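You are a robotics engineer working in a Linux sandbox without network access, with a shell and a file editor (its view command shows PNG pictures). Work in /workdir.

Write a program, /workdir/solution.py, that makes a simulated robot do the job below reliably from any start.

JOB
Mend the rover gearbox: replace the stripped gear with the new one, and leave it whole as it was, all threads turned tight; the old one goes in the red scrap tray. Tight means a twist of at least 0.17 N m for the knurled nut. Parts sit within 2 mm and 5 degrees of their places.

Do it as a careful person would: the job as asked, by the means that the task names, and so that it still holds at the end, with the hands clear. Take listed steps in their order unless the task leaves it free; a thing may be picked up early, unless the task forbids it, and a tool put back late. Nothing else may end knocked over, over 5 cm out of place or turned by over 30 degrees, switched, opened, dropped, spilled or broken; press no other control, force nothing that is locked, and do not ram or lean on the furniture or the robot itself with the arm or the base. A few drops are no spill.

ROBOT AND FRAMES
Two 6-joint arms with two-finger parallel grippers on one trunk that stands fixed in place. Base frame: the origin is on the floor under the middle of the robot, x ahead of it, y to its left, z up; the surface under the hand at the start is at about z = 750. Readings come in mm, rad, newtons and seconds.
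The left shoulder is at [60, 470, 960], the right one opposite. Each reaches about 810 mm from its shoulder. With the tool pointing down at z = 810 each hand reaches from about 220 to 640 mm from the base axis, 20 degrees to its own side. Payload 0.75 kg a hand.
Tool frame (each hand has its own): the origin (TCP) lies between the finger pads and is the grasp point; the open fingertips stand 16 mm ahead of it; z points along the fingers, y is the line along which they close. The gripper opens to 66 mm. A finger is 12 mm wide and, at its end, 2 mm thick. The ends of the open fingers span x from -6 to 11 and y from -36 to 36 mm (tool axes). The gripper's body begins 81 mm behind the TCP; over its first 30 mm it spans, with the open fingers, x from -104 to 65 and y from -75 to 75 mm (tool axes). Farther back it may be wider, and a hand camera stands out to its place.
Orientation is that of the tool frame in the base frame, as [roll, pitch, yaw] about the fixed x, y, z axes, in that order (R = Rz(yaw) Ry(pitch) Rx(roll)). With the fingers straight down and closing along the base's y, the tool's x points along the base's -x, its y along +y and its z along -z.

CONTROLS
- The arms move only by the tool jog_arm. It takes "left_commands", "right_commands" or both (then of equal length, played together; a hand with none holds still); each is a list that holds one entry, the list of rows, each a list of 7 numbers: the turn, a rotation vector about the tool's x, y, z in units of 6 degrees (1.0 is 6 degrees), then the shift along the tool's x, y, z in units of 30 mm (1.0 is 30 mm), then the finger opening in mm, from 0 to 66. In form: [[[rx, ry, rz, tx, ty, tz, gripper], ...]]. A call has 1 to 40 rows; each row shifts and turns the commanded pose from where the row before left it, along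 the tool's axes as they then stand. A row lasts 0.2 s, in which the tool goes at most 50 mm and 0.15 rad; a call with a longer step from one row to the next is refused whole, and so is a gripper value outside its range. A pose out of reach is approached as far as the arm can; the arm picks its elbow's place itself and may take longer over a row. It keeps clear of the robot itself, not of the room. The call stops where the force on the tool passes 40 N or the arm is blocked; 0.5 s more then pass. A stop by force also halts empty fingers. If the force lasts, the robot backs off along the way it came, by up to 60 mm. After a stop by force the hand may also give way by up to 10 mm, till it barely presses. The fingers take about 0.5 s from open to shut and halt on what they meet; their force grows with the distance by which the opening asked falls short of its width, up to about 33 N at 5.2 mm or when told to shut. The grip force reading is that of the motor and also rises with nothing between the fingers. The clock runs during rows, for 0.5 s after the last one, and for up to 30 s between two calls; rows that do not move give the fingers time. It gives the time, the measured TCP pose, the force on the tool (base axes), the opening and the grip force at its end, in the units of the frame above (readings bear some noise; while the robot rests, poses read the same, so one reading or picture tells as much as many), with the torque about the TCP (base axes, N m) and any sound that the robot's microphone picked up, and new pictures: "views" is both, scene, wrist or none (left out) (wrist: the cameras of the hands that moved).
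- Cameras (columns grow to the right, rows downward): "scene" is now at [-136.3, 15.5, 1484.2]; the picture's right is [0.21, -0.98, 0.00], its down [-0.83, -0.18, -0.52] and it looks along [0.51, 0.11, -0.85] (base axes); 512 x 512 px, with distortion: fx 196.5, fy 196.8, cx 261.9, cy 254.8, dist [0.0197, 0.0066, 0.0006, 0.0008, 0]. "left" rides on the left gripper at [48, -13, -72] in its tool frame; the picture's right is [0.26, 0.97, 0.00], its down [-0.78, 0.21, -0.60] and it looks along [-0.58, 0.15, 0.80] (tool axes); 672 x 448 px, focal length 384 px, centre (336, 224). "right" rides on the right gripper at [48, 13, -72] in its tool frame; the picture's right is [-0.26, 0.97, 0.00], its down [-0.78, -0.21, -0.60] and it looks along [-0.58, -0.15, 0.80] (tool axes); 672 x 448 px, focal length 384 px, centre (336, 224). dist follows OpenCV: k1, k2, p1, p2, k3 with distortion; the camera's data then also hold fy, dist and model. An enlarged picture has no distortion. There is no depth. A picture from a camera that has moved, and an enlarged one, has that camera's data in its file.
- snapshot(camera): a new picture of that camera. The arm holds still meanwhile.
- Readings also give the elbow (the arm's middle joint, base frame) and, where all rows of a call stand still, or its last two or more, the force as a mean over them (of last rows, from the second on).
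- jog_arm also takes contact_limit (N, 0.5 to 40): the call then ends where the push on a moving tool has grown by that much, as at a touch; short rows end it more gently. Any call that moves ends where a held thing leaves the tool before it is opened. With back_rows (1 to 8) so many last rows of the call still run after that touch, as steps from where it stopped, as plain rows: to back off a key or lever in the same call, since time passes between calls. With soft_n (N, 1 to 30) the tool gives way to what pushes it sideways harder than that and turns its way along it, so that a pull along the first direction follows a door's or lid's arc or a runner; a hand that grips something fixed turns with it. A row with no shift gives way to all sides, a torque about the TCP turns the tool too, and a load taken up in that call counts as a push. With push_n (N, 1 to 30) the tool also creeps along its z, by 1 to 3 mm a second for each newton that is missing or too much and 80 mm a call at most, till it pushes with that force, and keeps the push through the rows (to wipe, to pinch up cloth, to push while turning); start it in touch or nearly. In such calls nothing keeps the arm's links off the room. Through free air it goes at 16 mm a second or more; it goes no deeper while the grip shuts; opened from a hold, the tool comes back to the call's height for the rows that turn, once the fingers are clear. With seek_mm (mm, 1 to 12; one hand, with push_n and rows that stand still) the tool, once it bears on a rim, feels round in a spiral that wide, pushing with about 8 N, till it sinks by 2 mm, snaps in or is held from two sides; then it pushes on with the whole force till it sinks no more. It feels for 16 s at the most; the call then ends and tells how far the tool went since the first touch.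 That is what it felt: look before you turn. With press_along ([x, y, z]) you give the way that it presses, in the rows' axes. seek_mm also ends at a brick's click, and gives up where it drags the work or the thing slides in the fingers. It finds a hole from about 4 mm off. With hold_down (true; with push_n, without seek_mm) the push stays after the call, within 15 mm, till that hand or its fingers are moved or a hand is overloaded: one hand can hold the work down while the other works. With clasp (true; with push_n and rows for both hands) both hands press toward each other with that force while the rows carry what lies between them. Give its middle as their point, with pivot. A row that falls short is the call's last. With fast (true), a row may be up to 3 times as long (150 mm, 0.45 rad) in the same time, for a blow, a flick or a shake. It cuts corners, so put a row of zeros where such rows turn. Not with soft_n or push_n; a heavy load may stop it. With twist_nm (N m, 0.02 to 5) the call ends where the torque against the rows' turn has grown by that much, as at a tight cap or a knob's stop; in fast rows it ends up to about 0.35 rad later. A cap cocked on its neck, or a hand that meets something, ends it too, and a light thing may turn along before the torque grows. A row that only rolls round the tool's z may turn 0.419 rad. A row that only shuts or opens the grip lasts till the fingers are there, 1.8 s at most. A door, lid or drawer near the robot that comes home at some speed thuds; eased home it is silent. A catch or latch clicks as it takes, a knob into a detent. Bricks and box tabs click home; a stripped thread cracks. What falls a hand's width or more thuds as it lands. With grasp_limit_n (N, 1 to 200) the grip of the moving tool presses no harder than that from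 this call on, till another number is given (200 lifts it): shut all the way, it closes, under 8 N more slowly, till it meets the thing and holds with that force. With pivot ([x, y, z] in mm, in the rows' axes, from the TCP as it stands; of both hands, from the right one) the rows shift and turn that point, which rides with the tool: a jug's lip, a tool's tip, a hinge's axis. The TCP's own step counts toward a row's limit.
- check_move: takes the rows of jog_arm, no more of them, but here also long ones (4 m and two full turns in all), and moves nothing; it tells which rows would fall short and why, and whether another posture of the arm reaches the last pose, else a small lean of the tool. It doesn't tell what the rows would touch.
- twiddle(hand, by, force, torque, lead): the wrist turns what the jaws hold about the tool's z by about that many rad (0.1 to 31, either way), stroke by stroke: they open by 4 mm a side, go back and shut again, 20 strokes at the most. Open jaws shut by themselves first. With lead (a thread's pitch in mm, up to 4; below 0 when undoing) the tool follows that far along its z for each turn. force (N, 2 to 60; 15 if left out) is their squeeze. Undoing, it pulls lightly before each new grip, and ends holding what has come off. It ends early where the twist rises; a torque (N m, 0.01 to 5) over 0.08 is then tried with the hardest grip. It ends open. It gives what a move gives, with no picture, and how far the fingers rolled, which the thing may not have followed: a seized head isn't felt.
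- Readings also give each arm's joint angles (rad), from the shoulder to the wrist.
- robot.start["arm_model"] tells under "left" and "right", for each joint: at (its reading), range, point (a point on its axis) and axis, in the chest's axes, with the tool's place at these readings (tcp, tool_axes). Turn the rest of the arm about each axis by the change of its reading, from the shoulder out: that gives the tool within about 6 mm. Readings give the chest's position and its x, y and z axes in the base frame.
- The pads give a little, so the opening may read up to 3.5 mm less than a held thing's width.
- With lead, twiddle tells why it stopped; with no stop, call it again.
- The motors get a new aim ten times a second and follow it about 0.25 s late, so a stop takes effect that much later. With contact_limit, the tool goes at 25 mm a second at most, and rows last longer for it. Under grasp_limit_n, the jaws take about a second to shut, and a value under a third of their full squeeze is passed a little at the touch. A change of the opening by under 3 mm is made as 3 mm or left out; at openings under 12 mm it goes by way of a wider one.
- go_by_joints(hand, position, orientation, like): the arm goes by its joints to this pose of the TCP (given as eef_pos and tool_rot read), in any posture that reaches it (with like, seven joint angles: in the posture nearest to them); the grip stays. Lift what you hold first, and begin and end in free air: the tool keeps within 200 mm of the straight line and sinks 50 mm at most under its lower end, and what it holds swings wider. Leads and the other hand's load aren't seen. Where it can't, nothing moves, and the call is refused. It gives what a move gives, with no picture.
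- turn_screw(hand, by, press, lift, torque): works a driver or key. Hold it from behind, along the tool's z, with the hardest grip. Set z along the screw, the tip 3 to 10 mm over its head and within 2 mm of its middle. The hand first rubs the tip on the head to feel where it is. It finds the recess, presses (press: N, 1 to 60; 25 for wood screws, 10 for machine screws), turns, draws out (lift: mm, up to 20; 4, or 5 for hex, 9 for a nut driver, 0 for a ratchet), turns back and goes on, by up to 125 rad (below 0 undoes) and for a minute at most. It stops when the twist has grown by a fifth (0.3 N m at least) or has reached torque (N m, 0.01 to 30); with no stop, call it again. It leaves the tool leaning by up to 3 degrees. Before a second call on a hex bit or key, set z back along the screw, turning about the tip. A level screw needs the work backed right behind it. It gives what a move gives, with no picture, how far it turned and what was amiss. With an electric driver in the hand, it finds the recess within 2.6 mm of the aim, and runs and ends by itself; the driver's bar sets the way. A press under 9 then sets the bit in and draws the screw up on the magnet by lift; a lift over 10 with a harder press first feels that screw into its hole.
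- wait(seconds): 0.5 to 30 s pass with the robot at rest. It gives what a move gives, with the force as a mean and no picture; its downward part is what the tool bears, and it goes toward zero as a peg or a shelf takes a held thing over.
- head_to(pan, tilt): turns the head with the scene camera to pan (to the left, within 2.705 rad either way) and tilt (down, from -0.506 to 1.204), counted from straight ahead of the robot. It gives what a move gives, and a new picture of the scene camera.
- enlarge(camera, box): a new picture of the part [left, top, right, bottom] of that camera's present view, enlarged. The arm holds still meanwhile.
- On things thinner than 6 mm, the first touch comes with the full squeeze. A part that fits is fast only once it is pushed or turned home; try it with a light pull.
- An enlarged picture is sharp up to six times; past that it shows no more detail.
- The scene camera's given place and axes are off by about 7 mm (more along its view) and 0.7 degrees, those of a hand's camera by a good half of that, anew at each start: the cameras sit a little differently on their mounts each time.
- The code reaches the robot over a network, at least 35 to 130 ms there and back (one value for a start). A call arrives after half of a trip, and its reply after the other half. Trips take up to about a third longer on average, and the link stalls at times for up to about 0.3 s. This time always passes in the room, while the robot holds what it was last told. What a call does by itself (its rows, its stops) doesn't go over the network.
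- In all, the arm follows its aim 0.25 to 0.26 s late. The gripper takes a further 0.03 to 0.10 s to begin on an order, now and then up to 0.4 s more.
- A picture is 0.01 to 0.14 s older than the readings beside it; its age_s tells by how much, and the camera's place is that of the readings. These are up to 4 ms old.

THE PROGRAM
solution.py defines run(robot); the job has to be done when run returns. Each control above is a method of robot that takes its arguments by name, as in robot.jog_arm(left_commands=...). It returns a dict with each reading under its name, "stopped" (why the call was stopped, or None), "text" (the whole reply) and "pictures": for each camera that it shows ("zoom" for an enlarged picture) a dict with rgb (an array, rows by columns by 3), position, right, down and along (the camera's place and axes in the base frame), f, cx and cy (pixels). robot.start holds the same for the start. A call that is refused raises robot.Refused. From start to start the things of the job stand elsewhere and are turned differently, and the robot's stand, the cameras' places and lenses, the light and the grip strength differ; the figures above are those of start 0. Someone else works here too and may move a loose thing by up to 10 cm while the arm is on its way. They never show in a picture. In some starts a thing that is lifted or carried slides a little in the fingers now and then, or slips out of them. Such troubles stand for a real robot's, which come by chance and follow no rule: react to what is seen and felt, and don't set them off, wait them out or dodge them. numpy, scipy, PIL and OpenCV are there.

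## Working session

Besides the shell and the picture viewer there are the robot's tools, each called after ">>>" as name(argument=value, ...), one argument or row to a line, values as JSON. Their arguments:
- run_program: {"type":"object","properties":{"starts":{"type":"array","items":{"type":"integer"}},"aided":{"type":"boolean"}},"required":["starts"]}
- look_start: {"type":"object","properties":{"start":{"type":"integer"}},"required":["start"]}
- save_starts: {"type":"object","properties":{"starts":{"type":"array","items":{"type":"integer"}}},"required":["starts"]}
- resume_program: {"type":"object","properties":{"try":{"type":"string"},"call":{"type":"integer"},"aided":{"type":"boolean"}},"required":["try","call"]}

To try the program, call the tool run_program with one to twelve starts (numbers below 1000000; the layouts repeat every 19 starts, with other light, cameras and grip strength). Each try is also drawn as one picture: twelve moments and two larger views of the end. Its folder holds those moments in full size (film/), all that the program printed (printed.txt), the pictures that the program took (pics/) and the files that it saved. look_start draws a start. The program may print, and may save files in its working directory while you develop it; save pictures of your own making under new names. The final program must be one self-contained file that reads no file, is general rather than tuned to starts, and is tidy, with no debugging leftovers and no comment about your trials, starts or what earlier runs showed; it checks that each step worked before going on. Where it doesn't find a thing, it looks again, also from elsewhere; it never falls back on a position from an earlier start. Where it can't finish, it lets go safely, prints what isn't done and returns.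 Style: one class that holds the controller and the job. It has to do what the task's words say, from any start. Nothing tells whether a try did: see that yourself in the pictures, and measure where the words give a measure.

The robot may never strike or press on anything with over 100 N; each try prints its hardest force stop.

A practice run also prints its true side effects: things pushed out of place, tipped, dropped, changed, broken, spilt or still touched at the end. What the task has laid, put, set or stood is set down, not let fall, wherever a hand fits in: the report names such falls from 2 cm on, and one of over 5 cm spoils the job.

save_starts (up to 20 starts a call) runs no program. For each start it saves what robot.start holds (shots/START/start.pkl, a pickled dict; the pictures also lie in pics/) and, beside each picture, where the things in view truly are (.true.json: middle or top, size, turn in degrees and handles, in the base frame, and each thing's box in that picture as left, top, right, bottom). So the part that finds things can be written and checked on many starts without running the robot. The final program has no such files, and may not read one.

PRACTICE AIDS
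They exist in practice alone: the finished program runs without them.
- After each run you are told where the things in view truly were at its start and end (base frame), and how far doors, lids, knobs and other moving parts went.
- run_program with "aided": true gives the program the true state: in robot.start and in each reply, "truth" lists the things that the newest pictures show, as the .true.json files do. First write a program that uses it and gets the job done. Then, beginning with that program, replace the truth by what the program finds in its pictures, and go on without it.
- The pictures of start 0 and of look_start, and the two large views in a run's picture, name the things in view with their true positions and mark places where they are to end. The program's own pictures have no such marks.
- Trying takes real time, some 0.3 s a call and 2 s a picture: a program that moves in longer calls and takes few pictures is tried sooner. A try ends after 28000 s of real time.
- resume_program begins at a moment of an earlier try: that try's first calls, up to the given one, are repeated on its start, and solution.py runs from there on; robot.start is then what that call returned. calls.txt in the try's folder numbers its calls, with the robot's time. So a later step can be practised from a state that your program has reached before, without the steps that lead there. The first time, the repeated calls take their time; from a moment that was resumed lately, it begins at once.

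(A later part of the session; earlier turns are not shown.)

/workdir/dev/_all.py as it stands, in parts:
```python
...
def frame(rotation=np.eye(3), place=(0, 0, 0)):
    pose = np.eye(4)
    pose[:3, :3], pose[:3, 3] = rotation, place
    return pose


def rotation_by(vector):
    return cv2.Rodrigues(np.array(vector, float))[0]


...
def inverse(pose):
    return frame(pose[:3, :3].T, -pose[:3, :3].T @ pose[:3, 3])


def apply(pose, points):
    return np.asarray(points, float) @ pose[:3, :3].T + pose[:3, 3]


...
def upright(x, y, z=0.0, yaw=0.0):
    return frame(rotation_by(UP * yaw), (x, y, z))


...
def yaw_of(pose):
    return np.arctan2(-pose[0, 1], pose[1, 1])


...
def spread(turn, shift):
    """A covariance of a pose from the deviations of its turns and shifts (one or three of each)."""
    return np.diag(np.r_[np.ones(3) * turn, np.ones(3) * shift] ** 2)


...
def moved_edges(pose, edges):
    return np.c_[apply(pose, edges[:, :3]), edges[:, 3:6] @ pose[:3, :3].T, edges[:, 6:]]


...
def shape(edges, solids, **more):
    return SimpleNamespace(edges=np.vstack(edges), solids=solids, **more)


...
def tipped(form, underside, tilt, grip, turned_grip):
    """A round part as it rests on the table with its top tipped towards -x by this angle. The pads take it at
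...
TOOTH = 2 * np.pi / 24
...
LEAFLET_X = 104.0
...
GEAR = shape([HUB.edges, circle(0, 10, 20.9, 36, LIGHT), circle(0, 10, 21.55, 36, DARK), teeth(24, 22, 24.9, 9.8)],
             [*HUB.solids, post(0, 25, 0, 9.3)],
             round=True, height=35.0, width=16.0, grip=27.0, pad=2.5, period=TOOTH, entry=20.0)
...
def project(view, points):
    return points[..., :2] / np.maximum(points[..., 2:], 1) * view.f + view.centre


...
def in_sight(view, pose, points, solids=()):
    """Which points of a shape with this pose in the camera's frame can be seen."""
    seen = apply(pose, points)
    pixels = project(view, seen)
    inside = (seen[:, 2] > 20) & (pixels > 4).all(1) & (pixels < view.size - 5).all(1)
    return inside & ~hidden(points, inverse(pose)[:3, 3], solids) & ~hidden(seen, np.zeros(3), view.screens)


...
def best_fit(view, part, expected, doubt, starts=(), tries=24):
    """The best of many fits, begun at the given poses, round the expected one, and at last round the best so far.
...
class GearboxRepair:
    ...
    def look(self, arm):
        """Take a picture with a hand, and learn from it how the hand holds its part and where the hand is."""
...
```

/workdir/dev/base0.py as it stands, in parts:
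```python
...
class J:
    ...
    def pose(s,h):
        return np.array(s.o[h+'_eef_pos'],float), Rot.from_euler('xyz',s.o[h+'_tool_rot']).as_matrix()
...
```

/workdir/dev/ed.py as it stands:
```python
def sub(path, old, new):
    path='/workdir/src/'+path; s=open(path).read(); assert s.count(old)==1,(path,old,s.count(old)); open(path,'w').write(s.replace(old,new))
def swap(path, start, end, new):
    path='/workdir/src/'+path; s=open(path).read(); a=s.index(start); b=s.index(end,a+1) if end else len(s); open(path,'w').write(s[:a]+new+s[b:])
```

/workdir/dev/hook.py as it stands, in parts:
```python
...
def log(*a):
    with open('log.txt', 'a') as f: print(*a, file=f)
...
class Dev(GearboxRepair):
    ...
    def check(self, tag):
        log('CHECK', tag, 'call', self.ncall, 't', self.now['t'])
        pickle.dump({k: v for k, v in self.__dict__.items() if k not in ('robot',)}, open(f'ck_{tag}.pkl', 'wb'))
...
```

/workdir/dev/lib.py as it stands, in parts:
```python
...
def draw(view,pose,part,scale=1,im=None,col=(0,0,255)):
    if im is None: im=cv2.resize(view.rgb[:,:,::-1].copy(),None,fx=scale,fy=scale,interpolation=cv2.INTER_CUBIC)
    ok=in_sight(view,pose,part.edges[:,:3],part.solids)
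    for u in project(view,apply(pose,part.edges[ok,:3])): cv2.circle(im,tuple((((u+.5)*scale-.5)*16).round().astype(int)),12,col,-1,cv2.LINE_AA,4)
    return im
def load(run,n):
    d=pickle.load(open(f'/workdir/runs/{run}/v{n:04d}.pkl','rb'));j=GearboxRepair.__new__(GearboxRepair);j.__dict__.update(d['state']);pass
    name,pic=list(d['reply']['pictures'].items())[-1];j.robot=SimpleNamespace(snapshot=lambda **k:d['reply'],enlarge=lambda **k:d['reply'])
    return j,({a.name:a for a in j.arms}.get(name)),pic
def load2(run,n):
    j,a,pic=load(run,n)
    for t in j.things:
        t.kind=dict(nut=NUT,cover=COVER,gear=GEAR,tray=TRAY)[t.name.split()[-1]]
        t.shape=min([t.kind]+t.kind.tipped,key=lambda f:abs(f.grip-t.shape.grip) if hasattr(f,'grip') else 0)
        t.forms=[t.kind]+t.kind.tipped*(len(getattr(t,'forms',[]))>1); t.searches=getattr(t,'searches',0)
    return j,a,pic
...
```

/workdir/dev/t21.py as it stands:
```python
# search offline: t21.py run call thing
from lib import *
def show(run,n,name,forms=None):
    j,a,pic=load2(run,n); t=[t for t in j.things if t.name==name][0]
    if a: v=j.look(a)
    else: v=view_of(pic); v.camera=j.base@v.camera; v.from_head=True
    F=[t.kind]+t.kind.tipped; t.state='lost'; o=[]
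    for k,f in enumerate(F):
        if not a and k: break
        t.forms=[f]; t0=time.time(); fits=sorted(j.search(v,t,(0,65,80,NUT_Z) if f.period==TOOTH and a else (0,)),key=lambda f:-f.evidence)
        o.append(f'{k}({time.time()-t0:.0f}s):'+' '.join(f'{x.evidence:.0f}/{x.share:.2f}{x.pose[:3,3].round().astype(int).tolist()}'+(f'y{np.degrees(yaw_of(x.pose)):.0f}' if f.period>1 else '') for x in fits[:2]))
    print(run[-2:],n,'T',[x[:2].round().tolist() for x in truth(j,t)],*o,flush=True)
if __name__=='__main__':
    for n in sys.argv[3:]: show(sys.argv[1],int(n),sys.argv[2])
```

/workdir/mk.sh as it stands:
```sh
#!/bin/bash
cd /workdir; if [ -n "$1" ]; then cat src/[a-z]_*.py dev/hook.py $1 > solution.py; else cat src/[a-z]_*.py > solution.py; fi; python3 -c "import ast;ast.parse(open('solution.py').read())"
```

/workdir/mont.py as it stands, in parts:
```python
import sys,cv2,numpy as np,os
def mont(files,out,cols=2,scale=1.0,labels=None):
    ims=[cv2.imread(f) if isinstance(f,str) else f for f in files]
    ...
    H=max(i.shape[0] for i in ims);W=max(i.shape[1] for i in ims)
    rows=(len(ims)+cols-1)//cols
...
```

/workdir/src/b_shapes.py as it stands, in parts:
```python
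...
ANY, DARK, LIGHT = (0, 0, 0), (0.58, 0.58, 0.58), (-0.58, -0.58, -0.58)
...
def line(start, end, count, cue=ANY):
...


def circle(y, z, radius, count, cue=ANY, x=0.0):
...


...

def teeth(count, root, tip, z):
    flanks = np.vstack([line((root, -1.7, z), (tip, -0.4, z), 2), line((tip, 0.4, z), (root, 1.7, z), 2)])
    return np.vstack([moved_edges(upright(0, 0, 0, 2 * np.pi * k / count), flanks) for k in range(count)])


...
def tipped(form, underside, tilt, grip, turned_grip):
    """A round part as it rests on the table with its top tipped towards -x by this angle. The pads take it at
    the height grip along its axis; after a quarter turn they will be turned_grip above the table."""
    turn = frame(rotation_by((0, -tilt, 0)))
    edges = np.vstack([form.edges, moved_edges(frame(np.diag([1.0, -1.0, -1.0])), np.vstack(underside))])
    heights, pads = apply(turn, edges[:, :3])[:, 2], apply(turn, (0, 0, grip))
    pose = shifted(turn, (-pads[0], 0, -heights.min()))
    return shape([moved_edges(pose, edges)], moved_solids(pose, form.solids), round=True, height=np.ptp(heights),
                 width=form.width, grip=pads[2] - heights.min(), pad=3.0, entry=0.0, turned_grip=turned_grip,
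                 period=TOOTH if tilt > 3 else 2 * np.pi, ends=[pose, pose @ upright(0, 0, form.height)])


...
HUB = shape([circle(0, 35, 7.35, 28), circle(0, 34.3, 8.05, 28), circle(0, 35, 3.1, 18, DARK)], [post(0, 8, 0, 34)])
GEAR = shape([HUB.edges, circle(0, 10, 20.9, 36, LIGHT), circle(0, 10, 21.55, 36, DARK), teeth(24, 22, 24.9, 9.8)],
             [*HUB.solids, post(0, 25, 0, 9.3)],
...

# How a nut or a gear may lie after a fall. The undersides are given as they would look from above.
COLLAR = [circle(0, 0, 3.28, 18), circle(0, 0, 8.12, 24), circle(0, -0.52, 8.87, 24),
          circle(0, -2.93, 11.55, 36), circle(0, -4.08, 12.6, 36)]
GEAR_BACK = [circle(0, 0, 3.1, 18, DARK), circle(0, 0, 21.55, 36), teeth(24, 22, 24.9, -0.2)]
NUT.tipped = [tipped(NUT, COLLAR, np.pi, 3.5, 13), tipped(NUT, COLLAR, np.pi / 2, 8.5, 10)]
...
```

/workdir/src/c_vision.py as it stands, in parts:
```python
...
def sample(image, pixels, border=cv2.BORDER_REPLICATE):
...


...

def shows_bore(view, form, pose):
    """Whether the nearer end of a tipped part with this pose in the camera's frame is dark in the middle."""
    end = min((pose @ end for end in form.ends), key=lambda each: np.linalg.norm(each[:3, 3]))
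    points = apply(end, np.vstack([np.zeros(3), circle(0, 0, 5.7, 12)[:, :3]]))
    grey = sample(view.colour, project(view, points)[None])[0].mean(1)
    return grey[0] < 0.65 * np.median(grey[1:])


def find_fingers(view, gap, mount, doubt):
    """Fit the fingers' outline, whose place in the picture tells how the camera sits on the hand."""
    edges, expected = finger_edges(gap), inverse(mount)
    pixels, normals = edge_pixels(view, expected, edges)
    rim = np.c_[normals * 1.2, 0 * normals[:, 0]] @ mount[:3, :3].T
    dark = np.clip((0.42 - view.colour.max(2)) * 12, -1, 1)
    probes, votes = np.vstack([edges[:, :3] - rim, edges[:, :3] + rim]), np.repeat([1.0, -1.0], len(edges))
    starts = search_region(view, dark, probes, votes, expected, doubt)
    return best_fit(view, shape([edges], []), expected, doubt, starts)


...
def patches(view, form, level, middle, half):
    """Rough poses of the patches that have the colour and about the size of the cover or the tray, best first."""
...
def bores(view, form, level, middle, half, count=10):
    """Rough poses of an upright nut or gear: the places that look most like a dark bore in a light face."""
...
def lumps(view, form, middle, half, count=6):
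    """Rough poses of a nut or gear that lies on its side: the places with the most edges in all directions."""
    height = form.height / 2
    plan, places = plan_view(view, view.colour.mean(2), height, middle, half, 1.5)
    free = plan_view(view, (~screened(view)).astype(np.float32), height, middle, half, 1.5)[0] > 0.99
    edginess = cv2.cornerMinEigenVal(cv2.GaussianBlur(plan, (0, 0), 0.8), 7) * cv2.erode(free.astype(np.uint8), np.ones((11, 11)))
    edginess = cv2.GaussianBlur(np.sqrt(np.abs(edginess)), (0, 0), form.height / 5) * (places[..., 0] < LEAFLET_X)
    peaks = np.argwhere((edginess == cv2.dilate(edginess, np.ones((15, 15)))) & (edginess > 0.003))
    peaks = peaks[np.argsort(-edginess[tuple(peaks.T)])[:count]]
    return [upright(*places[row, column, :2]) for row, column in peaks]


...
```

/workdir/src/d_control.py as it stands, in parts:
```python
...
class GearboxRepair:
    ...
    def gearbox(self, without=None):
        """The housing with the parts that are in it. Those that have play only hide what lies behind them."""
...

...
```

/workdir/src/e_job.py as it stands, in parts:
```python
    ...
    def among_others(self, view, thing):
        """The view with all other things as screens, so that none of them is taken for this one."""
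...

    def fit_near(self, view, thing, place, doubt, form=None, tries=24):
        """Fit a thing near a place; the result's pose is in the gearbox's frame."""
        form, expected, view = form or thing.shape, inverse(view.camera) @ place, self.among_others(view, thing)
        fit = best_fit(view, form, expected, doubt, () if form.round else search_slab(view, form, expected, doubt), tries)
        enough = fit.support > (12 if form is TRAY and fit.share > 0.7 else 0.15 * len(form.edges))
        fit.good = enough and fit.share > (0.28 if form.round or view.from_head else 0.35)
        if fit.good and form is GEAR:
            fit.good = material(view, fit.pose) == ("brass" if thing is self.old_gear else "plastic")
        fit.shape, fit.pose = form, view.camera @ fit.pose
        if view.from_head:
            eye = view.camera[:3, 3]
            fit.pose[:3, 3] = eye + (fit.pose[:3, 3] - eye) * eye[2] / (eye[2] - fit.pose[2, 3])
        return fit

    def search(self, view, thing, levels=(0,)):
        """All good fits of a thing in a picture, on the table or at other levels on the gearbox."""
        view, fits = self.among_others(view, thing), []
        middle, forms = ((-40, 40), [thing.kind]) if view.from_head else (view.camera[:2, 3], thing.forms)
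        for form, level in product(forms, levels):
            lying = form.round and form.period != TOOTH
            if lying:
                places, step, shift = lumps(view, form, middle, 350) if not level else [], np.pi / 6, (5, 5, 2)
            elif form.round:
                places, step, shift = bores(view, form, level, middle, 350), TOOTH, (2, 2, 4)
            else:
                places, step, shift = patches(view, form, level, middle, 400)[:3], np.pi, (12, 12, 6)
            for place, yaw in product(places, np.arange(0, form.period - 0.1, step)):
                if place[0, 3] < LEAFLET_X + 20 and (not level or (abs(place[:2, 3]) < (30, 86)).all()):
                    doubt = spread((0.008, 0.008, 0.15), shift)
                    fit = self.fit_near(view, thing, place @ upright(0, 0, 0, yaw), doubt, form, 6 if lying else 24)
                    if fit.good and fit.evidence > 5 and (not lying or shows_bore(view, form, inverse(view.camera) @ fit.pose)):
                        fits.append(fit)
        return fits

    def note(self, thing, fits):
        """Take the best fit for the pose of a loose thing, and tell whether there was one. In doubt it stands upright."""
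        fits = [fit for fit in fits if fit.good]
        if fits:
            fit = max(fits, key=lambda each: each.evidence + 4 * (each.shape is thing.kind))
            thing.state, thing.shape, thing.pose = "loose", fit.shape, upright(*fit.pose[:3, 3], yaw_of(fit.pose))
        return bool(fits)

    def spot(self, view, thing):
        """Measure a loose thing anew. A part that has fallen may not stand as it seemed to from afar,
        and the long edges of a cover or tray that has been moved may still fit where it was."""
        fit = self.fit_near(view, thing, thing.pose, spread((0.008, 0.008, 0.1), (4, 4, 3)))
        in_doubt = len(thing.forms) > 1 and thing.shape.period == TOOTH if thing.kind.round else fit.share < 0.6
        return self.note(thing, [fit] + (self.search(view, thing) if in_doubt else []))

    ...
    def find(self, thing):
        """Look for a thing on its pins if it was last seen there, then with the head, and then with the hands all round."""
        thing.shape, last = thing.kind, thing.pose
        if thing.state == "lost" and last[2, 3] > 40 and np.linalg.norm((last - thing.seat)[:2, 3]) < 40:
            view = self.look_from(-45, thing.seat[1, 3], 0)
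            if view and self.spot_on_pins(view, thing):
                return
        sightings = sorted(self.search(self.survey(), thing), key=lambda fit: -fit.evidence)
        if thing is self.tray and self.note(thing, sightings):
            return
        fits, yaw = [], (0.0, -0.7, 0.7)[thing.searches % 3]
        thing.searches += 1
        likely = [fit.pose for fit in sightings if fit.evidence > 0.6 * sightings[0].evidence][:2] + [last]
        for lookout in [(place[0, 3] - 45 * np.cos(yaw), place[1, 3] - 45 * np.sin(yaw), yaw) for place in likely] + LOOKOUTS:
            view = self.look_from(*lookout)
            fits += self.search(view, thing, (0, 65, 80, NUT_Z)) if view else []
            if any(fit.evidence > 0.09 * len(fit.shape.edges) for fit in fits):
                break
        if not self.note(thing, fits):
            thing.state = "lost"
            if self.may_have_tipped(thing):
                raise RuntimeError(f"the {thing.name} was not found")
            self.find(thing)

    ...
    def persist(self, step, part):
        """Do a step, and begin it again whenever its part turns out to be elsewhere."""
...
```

>>> resume_program(
  try="019_start52",
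  call=250,
  aided=true,
)

```text
start 52: the program ran to its end; ended at 1195 s after 92 calls; force stops 0; side effects: none; picture: runs/023_start52/film.png
truly, at the start (base frame, mm): double gear middle [420.0, 110.0, 827.0], turned -90.0 degrees; new gear middle [342.0, 138.0, 767.0], turned -127.0 degrees; gearbox cover middle [420.0, 95.0, 844.0], turned -90.0 degrees; knurled nut middle [420.0, 167.0, 856.0], turned -90.0 degrees; knurled nut middle [420.0, 23.0, 856.0], turned -90.0 degrees; stripped gear middle [422.0, 75.0, 844.0], turned -90.0 degrees; red scrap tray top [361.0, -67.0, 754.0], turned 134.0 degrees; scrap tray middle [361.0, -67.0, 765.0], turned 134.0 degrees; red jumper lead middle [461.0, 296.0, 752.0]; leaflet middle [622.0, 77.0, 883.0], turned -93.0 degrees; black jumper lead middle [405.0, 540.0, 752.0]
truly, at the end (base frame, mm): 
Trying again: the new gear is not where it was.
Trying again: the new gear is not where it was.
```

```bash
cd /workdir && grep -n CHECK runs/023_start52/log.txt; dev/lg.py 023_start52 255 345 1 | cut -c1-150 | awk '!/ -- /' | head -70; tail -8 runs/023_start52/log.txt | cut -c1-200
```

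```text
1:CHECK tip_new_gear call 250 t 476.8
64:CHECK tipped call 284 t 543.2
65:CHECK put_in_new_gear call 284 t 543.2
## raised take LookupError(the new gear is not where it was)
## 255 find [new gear]
258 fit new gear OK 91 0.39 [-120.8,71.1,0] yaw 10.1 tilt [-0,0]
260 fit new gear OK 82 0.39 [-121.7,71,2.4] yaw -4.7 tilt [-0,0]
## -> (left,41.3) 0 s
## 262 take [left,new gear,[20.3,0,30.3]]
264 fit new gear OK 67 0.66 [-121.5,68.4,2.2] yaw -4.9 tilt [-0.1,0.1]
266 fit new gear OK 120 0.58 [-122,69.3,1] yaw -4.7 tilt [0.2,-0]
274 hold new gear OK 102 0.53 [3.35,-0.01,10.93] tilt [-38,-0.3]
## -> [-44,154,0] 0.1 s
## -> lower -2.4
CHECK tipped call 284 t 543.2
CHECK put_in_new_gear call 284 t 543.2
## 284 find [new gear]
289 fit new gear/0 OK 63 0.32 [-35.5,169.5,-0.1] yaw -116.3 tilt [-0.1,0.2]
291 fit new gear/0 OK 127 0.38 [102.9,-127.3,1.2] yaw -3.3 tilt [1.4,-0.1]
297 fit new gear/0 OK 62 0.31 [-33.7,168.7,-1.1] yaw -116.8 tilt [-0.4,0.4]
## 311 turn_up [new gear]
## -> (left,41.3) 0 s
## 313 take [left,new gear,[10.8,0,18.9]]
## raised take LookupError(the new gear is not where it was)
## raised turn_up LookupError(the new gear is not where it was)
## 315 find [new gear]
## raised find RuntimeError(the new gear was not found)
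Traceback (most recent call last):
 File "solution.py",line 1586,in run
 j.persist(j.put_in,g); j.check(after)
 ~~~~~~~~~^^^^^^^^^^^^^
 File "solution.py",line 1544,in persist
 self.check(step.__name__ + _ + part.name.replace( ,_)); return GearboxRepair.persist(self,step,part)
 ~~~~~~~~~~~~~~~~~~~~~^^^^^^^^^^^^^^^^^^
 File "solution.py",line 1447,in persist
 self.find(part)
 ~~~~~~~~~^^^^^^
 File "solution.py",line 1561,in f
 try: r = inner(self,*a,**k)
 ~~~~~^^^^^^^^^^^^^^^
 File "solution.py",line 1038,in find
 raise RuntimeError(f"the {thing.name} was not found")
RuntimeError: the new gear was not found

    ~~~~~~~~~^^^^^^
  File "solution.py", line 1561, in f
    try: r = inner(self, *a, **k)
             ~~~~~^^^^^^^^^^^^^^^
  File "solution.py", line 1038, in find
    raise RuntimeError(f"the {thing.name} was not found")
RuntimeError: the new gear was not found
```

```bash
cd /workdir/dev && export OMP_NUM_THREADS=1 OPENBLAS_NUM_THREADS=1 && ls ../runs/023_start52/ | tr '\n' ' ' && cat > t26.py <<'EOF'
from lib import *
ims=[];lab=[]
run=sys.argv[1]; P=eval(sys.argv[2])
for n in map(int,sys.argv[3:]):
    j,a,pic=load2(run,n); v=j.look(a)
    u=project(v,apply(inverse(v.camera),np.array(P,float))); d=np.linalg.norm(v.camera[:3,3]-P); h=45*384/d
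    M=np.array([[1,0,0],[0,1,0]])*160/h; M[:,2]=160-u*160/h
    ims.append(cv2.warpAffine(v.rgb[:,:,::-1].copy(),M,(320,320),flags=cv2.INTER_CUBIC)); lab.append(f'{n} {d:.0f}')
mont(ims,'/workdir/pics/m.png',4,1,lab)
EOF
python3 t26.py 023_start52 "(-35,169,20)" 284 289 291 293 295 297 301 305; grep -n "truth" ../runs/023_start52/log.txt | head
```

```text
calls.txt ck_put_in_new_gear.pkl ck_tip_new_gear.pkl ck_tipped.pkl film film.png log.txt pics printed.txt solution.py trace.txt v0253.pkl v0255.pkl v0258.pkl v0260.pkl v0262.pkl v0264.pkl v0266.pkl v0274.pkl v0284.pkl v0287.pkl v0289.pkl v0291.pkl v0294.pkl v0297.pkl v0299.pkl v0301.pkl v0303.pkl v0305.pkl v0308.pkl v0311.pkl v0313.pkl v0315.pkl v0318.pkl v0320.pkl v0322.pkl v0325.pkl v0328.pkl v0330.pkl v0332.pkl v0334.pkl v0336.pkl v0339.pkl v0342.pkl Traceback (most recent call last):
  File "/workdir/dev/t26.py", line 5, in <module>
    j,a,pic=load2(run,n); v=j.look(a)
            ~~~~~^^^^^^^
  File "/workdir/dev/lib.py", line 16, in load2
    j,a,pic=load(run,n)
            ~~~~^^^^^^^
  File "/workdir/dev/lib.py", line 12, in load
    d=pickle.load(open(f'/workdir/runs/{run}/v{n:04d}.pkl','rb'));j=GearboxRepair.__new__(GearboxRepair);j.__dict__.update(d['state']);pass
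                  ~~~~^^^^^^^^^^^^^^^^^^^^^^^^^^^^^^^^^^^^^^^^^^
FileNotFoundError: [Errno 2] No such file or directory: '/workdir/runs/023_start52/v0293.pkl'
```

```bash
cd /workdir/dev && export OMP_NUM_THREADS=1 OPENBLAS_NUM_THREADS=1 && python3 t26.py 023_start52 "(-35,169,20)" 284 289 297 299 301 303 305 315 && echo ok
```

```text
ok
```

View /workdir/pics/m.png

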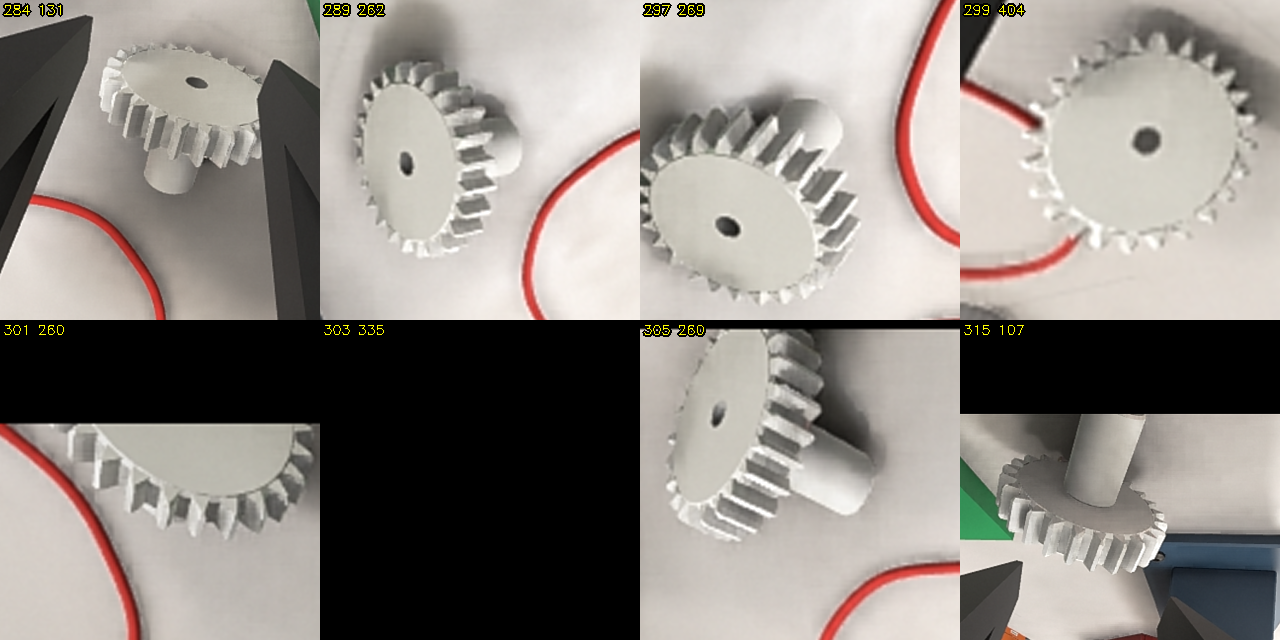

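```bash
cd /workdir/dev && export OMP_NUM_THREADS=1 OPENBLAS_NUM_THREADS=1 && cat > t27.py <<'EOF'
from lib import *
ims=[];lab=[]
form=GEAR.tipped[0]; P=np.array((-35,169,20.))
raw=shape([moved_edges(inverse(form.ends[0]),form.edges)],GEAR.solids)
for n in (284,289,297,299,305,315):
    j,a,pic=load2('023_start52',n); v=j.look(a)
    best=None
    for ph in np.arange(0,TOOTH,TOOTH/4):
        e=inverse(v.camera)@upright(-34.5,169,0,np.radians(-116.5))@form.ends[0]@upright(0,0,0,ph)
        f=best_fit(v,raw,e,spread((.06,.06,.05),4),tries=30)
        if best is None or f.support>best.support: best=f
    p=v.camera@best.pose; dn=-p[2,:2]
    print(n,round(best.support),round(best.share,2),p[:3,3].round(1),'tilt',round(np.arccos(p[2,2]),3),'phase',round((np.arctan2(dn[1],dn[0])%TOOTH)/TOOTH,2),'yaw',round(np.degrees(np.arctan2(-p[1,2],-p[0,2])),1))
    S=4; im=draw(v,best.pose,raw,S)
    u=project(v,apply(best.pose,(0,0,10))); d=np.linalg.norm(v.camera[:3,3]-P); h=36*384/d
    M=np.array([[1,0,0],[0,1,0]])*200/h/S; M[:,2]=200-u*200/h
    ims.append(cv2.warpAffine(im,M,(400,400),flags=cv2.INTER_AREA)); lab.append(f'{n} {d:.0f}')
print(form.ends[0].round(2))
mont(ims,'/workdir/pics/m.png',3,1,lab)
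EOF
python3 t27.py
```

```text
284 84 0.49 [-51.2 151.5  22.7] tilt 2.178 phase 0.39 yaw -120.9
289 98 0.48 [-45.1 151.   26.3] tilt 2.17 phase 0.45 yaw -120.5
297 97 0.48 [-45.2 150.9  26.5] tilt 2.17 phase 0.48 yaw -120.6
299 66 0.42 [-45.5 149.9  28.1] tilt 2.188 phase 0.43 yaw -116.3
305 76 0.41 [-46.8 152.6  24. ] tilt 2.164 phase 0.44 yaw -120.9
315 61 0.37 [-52.1 150.7  21.9] tilt 2.184 phase 0.44 yaw -120.9
[[-0.56 -0.   -0.83 20.64]
 [ 0.    1.   -0.    0.  ]
 [ 0.83  0.   -0.56 25.95]
 [ 0.    0.    0.    1.  ]]
```

View /workdir/pics/m.png

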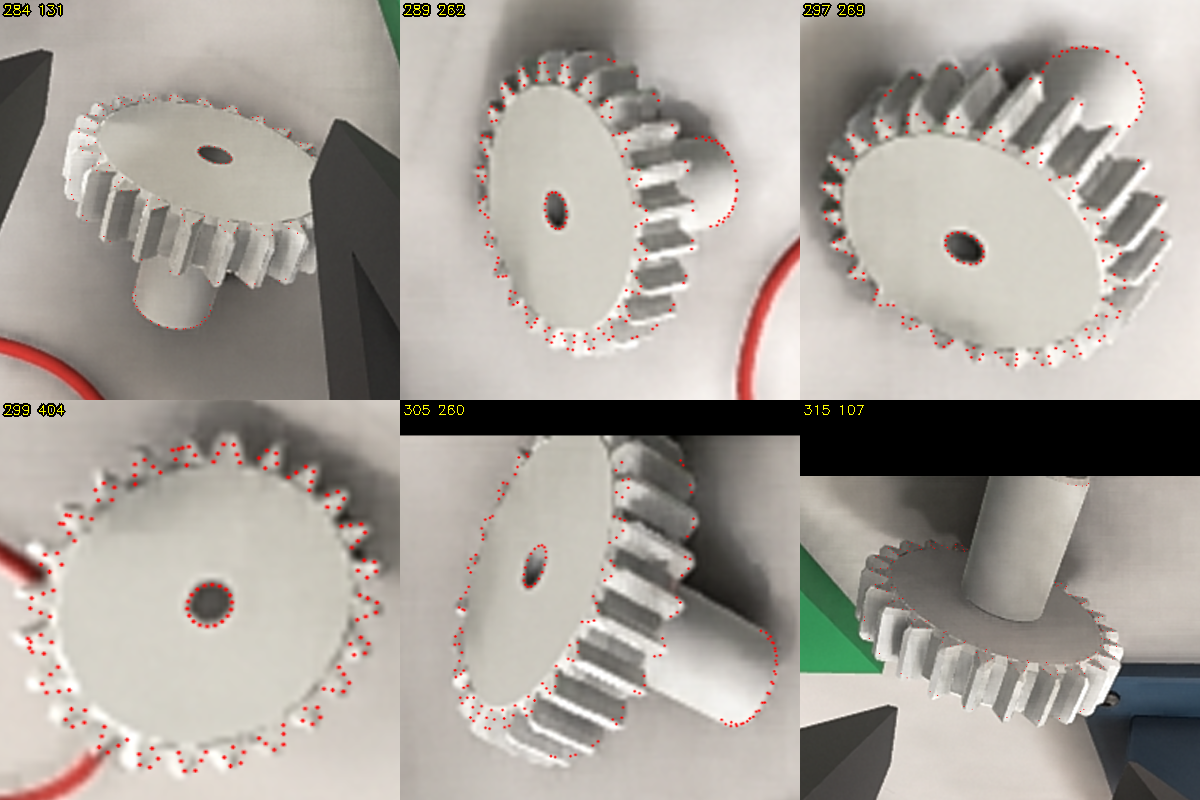

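```bash
cd /workdir/dev && export OMP_NUM_THREADS=1 OPENBLAS_NUM_THREADS=1 && cat > /tmp/ed1.py <<'EOF'
import sys; sys.path.insert(0,'/workdir/dev')
from ed import *
sub('b_shapes.py','''def teeth(count, root, tip, z):
    flanks = np.vstack([line((root, -1.7, z), (tip, -0.4, z), 2), line((tip, 0.4, z), (root, 1.7, z), 2)])
    return np.vstack([moved_edges(upright(0, 0, 0, 2 * np.pi * k / count), flanks) for k in range(count)])
''','''def on_each_tooth(*edges):
    return np.vstack([moved_edges(upright(0, 0, 0, angle), np.vstack(edges)) for angle in np.arange(0, 6.2, TOOTH)])


def flanks(z):
    return on_each_tooth(line((22, -1.7, z), (24.9, -0.4, z), 2), line((24.9, 0.4, z), (22, 1.7, z), 2))
''')
sub('b_shapes.py','teeth(24, 22, 24.9, 9.8)','flanks(9.8)')
sub('b_shapes.py','''GEAR_BACK = [circle(0, 0, 3.1, 18, DARK), circle(0, 0, 21.55, 36), teeth(24, 22, 24.9, -0.2)]''',
'''GEAR_BACK = [circle(0, 0, 3.1, 18, DARK), circle(0, 0, 20.9, 36), flanks(-0.2),
             on_each_tooth(*[line((24.9, y, -9), (24.9, y, -1), 3) for y in (-0.4, 0.4)])]''')
sub('b_shapes.py','''    turn = frame(rotation_by((0, -tilt, 0)))
''','''    turn = frame(rotation_by((0, -tilt, 0))) @ upright(0, 0, 0, TOOTH / 2)
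''')
EOF
python3 /tmp/ed1.py
(python3 t21.py 023_start52 "new gear" 284 289 291 294 297 299  > /tmp/a.txt 2>&1 &  python3 t21.py 023_start52 "new gear" 301 303 305 308 311 315 > /tmp/b.txt 2>&1; wait); cat /tmp/a.txt /tmp/b.txt; python3 t26.py 023_start52 "(103,-127,20)" 291
```

```text
52 284 T [] 0(1s): 1(3s): 2(2s):
52 289 T [] 0(1s): 1(15s):15/0.30[-35, 169, 2]y-118 2(13s):
52 291 T [] 0(0s): 1(15s): 2(16s):
52 294 T [] 0(0s): 1(16s): 2(16s):
52 297 T [] 0(2s): 1(19s):52/0.44[-35, 169, 1]y-121 2(22s):
52 299 T [] 0(4s): 1(21s): 2(23s):
52 301 T [] 0(2s): 1(14s): 2(15s):
52 303 T [] 0(3s): 1(15s): 2(16s):
52 305 T [] 0(1s): 1(17s):25/0.35[-37, 171, -1]y-121 2(17s):
52 308 T [] 0(1s): 1(19s): 2(19s):
52 311 T [] 0(2s): 1(20s): 2(23s):
52 315 T [] 0(0s): 1(19s): 2(18s):
```

View /workdir/pics/m.png

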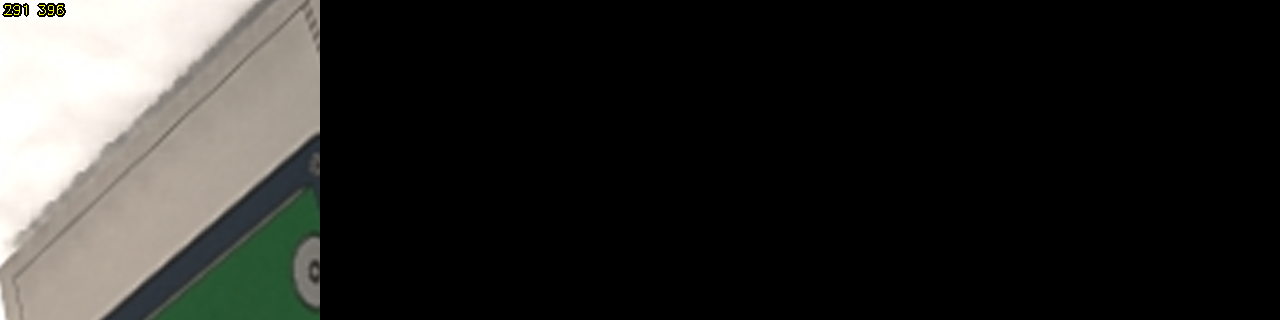

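```bash
cd /workdir/dev && export OMP_NUM_THREADS=1 OPENBLAS_NUM_THREADS=1 && cat > /tmp/ed1.py <<'EOF'
import sys; sys.path.insert(0,'/workdir/dev')
from ed import *
swap('e_job.py','    def search(self','    def note(self','''    def search(self, view, thing, levels=(0,)):
        """All good fits of a thing in a picture, on the table or at other levels on the gearbox."""
        view, fits = self.among_others(view, thing), []
        middle, forms = ((-40, 40), [thing.kind]) if view.from_head else (view.camera[:2, 3], thing.forms)
        for form, level in product(forms, levels):
            if form.round and form.period != TOOTH:
                fits += [self.fit_lying(view, thing, place, form) for place in lumps(view, form, middle, 350) if not level]
                continue
            places = bores(view, form, level, middle, 350) if form.round else patches(view, form, level, middle, 400)[:3]
            doubt = spread((0.008, 0.008, 0.15), (2, 2, 4) if form.round else (12, 12, 6))
            fits += [self.fit_near(view, thing, place @ upright(0, 0, 0, yaw), doubt, form)
                     for place, yaw in product(places, np.arange(0, form.period - 0.1, np.pi))
                     if place[0, 3] < LEAFLET_X + 20 and (not level or (abs(place[:2, 3]) < (30, 86)).all())]
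        return [fit for fit in fits if fit.good and fit.evidence > 5]

    def fit_lying(self, view, thing, place, form):
        """Fit a nut or gear that lies on its side about a place, whichever way it points."""
        doubt, middle = spread((0.008, 0.008, 0.15), (5, 5, 2)), frame(place=-form.edges[:, :3].mean(0) * (1, 1, 0))
        fits = [self.fit_near(view, thing, place @ upright(0, 0, 0, yaw) @ middle, doubt, form, 6) for yaw in np.arange(0, 6.2, np.pi / 6)]
        fit = self.fit_near(view, thing, max(fits, key=lambda each: each.evidence).pose, doubt, form)
        fit.good = fit.good and shows_bore(view, form, inverse(view.camera) @ fit.pose)
        return fit

''')
swap('c_vision.py','def shows_bore','def find_fingers','''def shows_bore(view, form, pose):
    """Whether a tipped part with this pose in the camera's frame is dark in the middle of the end that faces the camera."""
    back, front = (pose @ end for end in form.ends)
    points = apply(back if back[:3, 2] @ back[:3, 3] > 0 else front, np.vstack([np.zeros(3), circle(0, 0, 5.7, 12)[:, :3]]))
    grey = sample(view.colour, project(view, points)[None])[0].mean(1)
    return grey[0] < 0.65 * np.median(grey[1:])


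''')
sub('c_vision.py','''    height = form.height / 2
''','''    height = form.edges[:, 2].mean()
''')
EOF
python3 /tmp/ed1.py
(python3 t21.py 023_start52 "new gear" 284 289 291 294 297 299  > /tmp/a.txt 2>&1; python3 t21.py 020_start52 "left nut" 378 380 382 >> /tmp/a.txt 2>&1) &  (python3 t21.py 023_start52 "new gear" 301 303 305 308 311 315 > /tmp/b.txt 2>&1;python3 t21.py 020_start52 "left nut" 384 386 >> /tmp/b.txt 2>&1; python3 t21.py 021_start52 "left nut" 389 391 >> /tmp/b.txt 2>&1); wait; cat /tmp/a.txt /tmp/b.txt
```

```text
52 284 T [] 0(1s): 1(4s):30/0.39[-41, 169, -4]y-122 2(5s):
52 289 T [] 0(1s): 1(24s):51/0.43[-35, 169, 1]y-121 2(22s):
52 291 T [] 0(0s): 1(25s): 2(24s):
52 294 T [] 0(0s): 1(28s): 2(27s):
52 297 T [] 0(3s): 1(26s):51/0.43[-35, 169, 2]y-121 2(28s):
52 299 T [] 0(3s): 1(20s): 2(21s):
52 378 T [[-87.0, 173.0], [-86.0, 346.0]] 0(1s): 1(1s): 2(13s):38/0.49[-85, 173, -1]y-175
52 380 T [[-87.0, 173.0], [-86.0, 346.0]] 0(1s):7/0.33[-92, 175, 8] 1(1s): 2(13s):29/0.43[-86, 173, 0]y-175
52 382 T [[-87.0, 173.0], [-86.0, 346.0]] 0(1s):7/0.33[-84, 175, -1] 5/0.31[-96, 167, -5] 1(1s):11/0.31[-89, 175, -9] 7/0.29[-94, 169, 1] 2(12s):33/0.45[-86, 172, 0]y-176
52 301 T [] 0(3s): 1(26s): 2(24s):
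52 303 T [] 0(3s): 1(25s): 2(26s):
52 305 T [] 0(2s): 1(28s):25/0.35[-37, 171, 0]y-121 2(27s):
52 308 T [] 0(2s): 1(30s): 2(29s):
52 311 T [] 0(2s): 1(20s):35/0.39[-35, 166, 4]y-122 2(21s):
52 315 T [] 0(0s): 1(20s): 2(20s):
52 384 T [[-87.0, 173.0], [-86.0, 346.0]] 0(0s): 1(0s): 2(12s):
52 386 T [[-87.0, 173.0], [-86.0, 346.0]] 0(1s):11/0.37[-92, 170, 3] 1(1s):17/0.35[-93, 170, 1] 2(11s):41/0.48[-84, 171, 0]y-174
52 389 T [[-88.0, 173.0], [-86.0, 346.0]] 0(0s): 1(0s): 2(11s):
52 391 T [[-88.0, 173.0], [-86.0, 346.0]] 0(0s): 1(0s): 2(11s):33/0.46[-87, 173, -1]y-175
```

```bash
cd /workdir/dev && cat > /tmp/ed1.py <<'EOF'
import sys; sys.path.insert(0,'/workdir/dev')
from ed import *
sub('e_job.py','fit.evidence > 0.09 * len(fit.shape.edges) for','fit.evidence > min(24, 0.09 * len(fit.shape.edges)) for')
EOF
python3 /tmp/ed1.py; cd ..; head -3 runs/023_start52/calls.txt | cut -c1-150; grep -n "^284\|^ *284" runs/023_start52/calls.txt | cut -c1-150; wc -l runs/023_start52/calls.txt
cat > dev/e8.py <<'EOF'
def resume(robot, ck):
    j = Dev.__new__(Dev); j.robot = robot; j.load(ck); j.now.update({k: v for k, v in robot.start.items() if k != 'pictures'}); return j
def run(robot):
    j = resume(robot, '023_start52/ck_tipped.pkl'); g = j.new_gear
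    try:
        j.persist(j.put_in, g); j.check('after')
    except Exception: log(traceback.format_exc())
EOF
./mk.sh dev/e8.py
```

```text
1 2.8 s jog_arm
2 5.6 s jog_arm
3 6.9 s head_to
284:284 543.4 s snapshot
342 runs/023_start52/calls.txt
```

>>> resume_program(
  try="023_start52",
  call=284,
  aided=true,
)

```text
start 52: the program ran to its end; ended at 1234 s after 108 calls; force stops 0; side effects: none; picture: runs/024_start52/film.png
truly, at the start (base frame, mm): double gear middle [420.0, 110.0, 827.0], turned -90.0 degrees; new gear middle [342.0, 138.0, 767.0], turned -127.0 degrees; gearbox cover middle [420.0, 95.0, 844.0], turned -90.0 degrees; knurled nut middle [420.0, 167.0, 856.0], turned -90.0 degrees; knurled nut middle [420.0, 23.0, 856.0], turned -90.0 degrees; stripped gear middle [422.0, 75.0, 844.0], turned -90.0 degrees; red scrap tray top [361.0, -67.0, 754.0], turned 134.0 degrees; scrap tray middle [361.0, -67.0, 765.0], turned 134.0 degrees; red jumper lead middle [461.0, 296.0, 752.0]; leaflet middle [622.0, 77.0, 883.0], turned -93.0 degrees; black jumper lead middle [405.0, 540.0, 752.0]
truly, at the end (base frame, mm): 
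Trying again: the new gear is not where it was.
Trying again: the new gear is not where it was.
Trying again: the new gear is not where it was.
Trying again: the new gear is not where it was.
Trying again: the new gear is not where it was.
Trying again: the new gear is not where it was.
Trying again: the new gear is not where it was.
Trying again: the new gear is not where it was.
Trying again: the new gear is not where it was.
Trying again: the new gear is not where it was.
Trying again: the new gear is not where it was.
Trying again: the new gear is not where it was.
```

```bash
cd /workdir && dev/lg.py 024_start52 284 320 1 | cut -c1-150 | head -70 | uniq | awk '!/ -- / || /gear\/0/' | head -50; ls runs/024_start52 | head -20 | tr '\n' ' '
```

```text
## 284 find [new gear]
289 fit new gear/0 OK 121 0.43 [-34.8,168.8,0.8] yaw -121 tilt [0,-0.1]
289 fit new gear/0 OK 121 0.43 [-34.8,168.9,0.8] yaw -120.9 tilt [0,-0.2]
289 fit new gear/0 OK 122 0.43 [-34.9,168.9,1.1] yaw -121 tilt [0,-0.2]
## 289 turn_up [new gear]
## -> (left,41.3) 0 s
## 291 take [left,new gear,[10.8,0,18.9]]
## raised take LookupError(the new gear is not where it was)
## raised turn_up LookupError(the new gear is not where it was)
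## 293 find [new gear]
298 fit new gear/0 OK 108 0.42 [-34,169.3,-0.8] yaw -121.2 tilt [-0.1,-0.1]
298 fit new gear/0 OK 109 0.42 [-33.9,169.4,-1.2] yaw -121.2 tilt [-0.1,-0.2]
## 298 turn_up [new gear]
## -> (left,41.3) 0 s
## 300 take [left,new gear,[10.8,0,18.9]]
302 fit new gear/0 -- 62 0.27 [-38.2,172.6,-1.4] yaw -120.6 tilt [0.4,0.2]
## raised take LookupError(the new gear is not where it was)
## raised turn_up LookupError(the new gear is not where it was)
## 302 find [new gear]
307 fit new gear/0 OK 113 0.41 [-35,168.8,0.1] yaw -120.8 tilt [0.1,-0.3]
307 fit new gear/0 OK 114 0.41 [-35,168.8,0.1] yaw -120.7 tilt [0.2,-0.3]
307 fit new gear/0 OK 117 0.42 [-35.1,168.8,0.2] yaw -120.8 tilt [0.3,-0.3]
## 307 turn_up [new gear]
## -> (left,41.3) 0 s
## 309 take [left,new gear,[10.8,0,18.9]]
311 fit new gear/0 -- 52 0.22 [-38.8,173.2,-2.1] yaw -121.9 tilt [0.3,0.1]
## raised take LookupError(the new gear is not where it was)
## raised turn_up LookupError(the new gear is not where it was)
## 311 find [new gear]
316 fit new gear/0 OK 110 0.38 [-35.1,169.8,1.5] yaw -121 tilt [-0,-0]
316 fit new gear/0 OK 90 0.31 [-35.8,170.5,1.5] yaw -118.5 tilt [0.1,-0.3]
316 fit new gear/0 OK 109 0.38 [-35.3,170,2] yaw -120.9 tilt [-0.1,-0.1]
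316 fit new gear/0 -- 65 0.2 [86.9,189.2,-0.8] yaw -1.5 tilt [-0.3,0]
## 316 turn_up [new gear]
## -> (left,41.3) 0 s
## 318 take [left,new gear,[10.8,0,18.9]]
320 fit new gear/0 -- 55 0.24 [-38.5,171.7,-0.2] yaw -122.6 tilt [-0.4,-0.1]
## raised take LookupError(the new gear is not where it was)
## raised turn_up LookupError(the new gear is not where it was)
## 320 find [new gear]
calls.txt ck_put_in_new_gear.pkl film film.png log.txt pics printed.txt solution.py trace.txt v0287.pkl v0289.pkl v0291.pkl v0293.pkl v0296.pkl v0298.pkl v0300.pkl v0302.pkl v0305.pkl v0307.pkl v0309.pkl 
```

```bash
cd /workdir/dev && export OMP_NUM_THREADS=1 OPENBLAS_NUM_THREADS=1 && cat > t28.py <<'EOF'
from lib import *
ims=[];lab=[]
for n in (293,302):
    j,a,pic=load2('024_start52',n); v=j.look(a); t=j.new_gear
    for tries in (24,100):
        f=j.fit_near(v,t,t.pose,spread((.008,.008,.1),(4,4,3)),None,tries); print(n,v.anchored,tries,round(f.support),round(f.share,2),f.pose[:3,3].round(1),np.degrees(yaw_of(f.pose)).round(1),f.good)
    im=cv2.resize(v.rgb[:,:,::-1].copy(),None,fx=2,fy=2)
    for u in project(v,apply(inverse(v.camera)@f.pose,t.shape.edges[in_sight(j.among_others(v,t),inverse(v.camera)@f.pose,t.shape.edges[:,:3],t.shape.solids),:3])): cv2.circle(im,tuple((u*2+.5).round().astype(int)),1,(0,0,255),-1)
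    ims.append(im[:600,250:950]);lab.append(str(n))
mont(ims,'/workdir/pics/m.png',2,1,lab)
EOF
python3 t28.py
```

```text
293 False 24 33 0.13 [-35.  168.2   1.2] -124.7 False
293 False 100 71 0.3 [-39.7 171.5  -2.4] -120.1 False
302 False 24 62 0.27 [-38.2 172.6  -1.4] -120.6 False
302 False 100 64 0.27 [-38.7 171.3  -2. ] -120.1 False
```

View /workdir/pics/m.png

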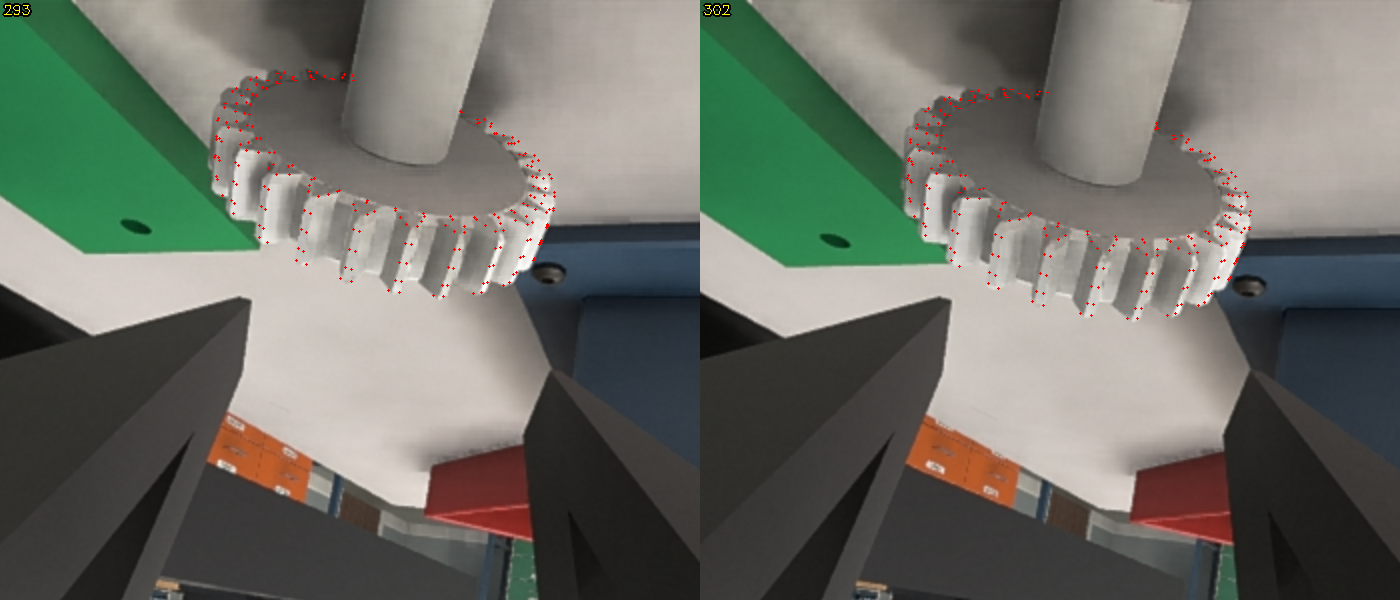

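```bash
cd /workdir/dev && export OMP_NUM_THREADS=1 OPENBLAS_NUM_THREADS=1 && cat > /tmp/ed1.py <<'EOF'
import sys; sys.path.insert(0,'/workdir/dev')
from ed import *
sub('b_shapes.py','''             on_each_tooth(*[line((24.9, y, -9), (24.9, y, -1), 3) for y in (-0.4, 0.4)])]''',
'''             on_each_tooth(*[line((24.9, y, -9), (24.9, y, -1), 2) for y in (-0.4, 0.4)]),
             circle(0, -10.3, 8, 28), *[line((0, y, -33), (0, y, -11), 20) for y in (-8, 8)]]''')
sub('b_shapes.py','''# How a nut or a gear may lie after a fall. The undersides are given as they would look from above.''','''# How a nut or a gear may lie after a fall. The edges that show then are given for the part turned over.''')
sub('e_job.py','''fit.share > 0.7 else 0.15 * len(form.edges))''','''fit.share > 0.7 else min(40, 0.15 * len(form.edges)))''')
sub('e_job.py','''spread((0.008, 0.008, 0.1), (4, 4, 3)))
        in_doubt''','''spread((0.008, 0.008, 0.1), (4, 4, 3)), tries=24 if thing.shape is thing.kind else 96)
        in_doubt''')
EOF
python3 /tmp/ed1.py; sed -i 's/for n in (293,302)/for n in (293,302,311,320,329)/' t28.py; python3 t28.py
```

```text
293 False 24 31 0.11 [-35.  168.4   1.3] -124.4 False
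293 False 100 83 0.32 [-39.1 172.9  -2. ] -121.9 True
302 False 24 86 0.33 [-38.2 172.6  -1.5] -121.0 True
302 False 100 87 0.33 [-38.4 172.1  -1.7] -120.6 True
311 False 24 82 0.31 [-39.1 173.   -2.3] -121.7 True
311 False 100 84 0.32 [-39.6 172.4  -1.2] -121.2 True
320 False 24 80 0.32 [-38.7 172.6  -1.4] -121.5 True
320 False 100 88 0.34 [-39.1 172.   -1.4] -120.9 True
329 False 24 90 0.34 [-37.8 172.8  -1.2] -121.3 True
329 False 100 86 0.31 [-38.1 172.3  -0.4] -121.1 True
```

```bash
cd /workdir && ./mk.sh dev/e8.py
```

```text
(no output)
```

>>> resume_program(
  try="023_start52",
  call=284,
  aided=true,
)

```text
start 52: the program ran to its end; ended at 2929 s after 209 calls; force stops 0; side effects: none; picture: runs/025_start52/film.png
truly, at the start (base frame, mm): double gear middle [420.0, 110.0, 827.0], turned -90.0 degrees; new gear middle [342.0, 138.0, 767.0], turned -127.0 degrees; gearbox cover middle [420.0, 95.0, 844.0], turned -90.0 degrees; knurled nut middle [420.0, 167.0, 856.0], turned -90.0 degrees; knurled nut middle [420.0, 23.0, 856.0], turned -90.0 degrees; stripped gear middle [422.0, 75.0, 844.0], turned -90.0 degrees; red scrap tray top [361.0, -67.0, 754.0], turned 134.0 degrees; scrap tray middle [361.0, -67.0, 765.0], turned 134.0 degrees; red jumper lead middle [461.0, 296.0, 752.0]; leaflet middle [622.0, 77.0, 883.0], turned -93.0 degrees; black jumper lead middle [405.0, 540.0, 752.0]
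truly, at the end (base frame, mm): 
Trying again: the new gear is not where it was.
Trying again: the new gear is not where it was.
Trying again: the new gear is not where it was.
Trying again: the new gear is not where it was.
Trying again: the new gear is not where it was.
Trying again: the new gear is not where it was.
Trying again: the new gear is not where it was.
```

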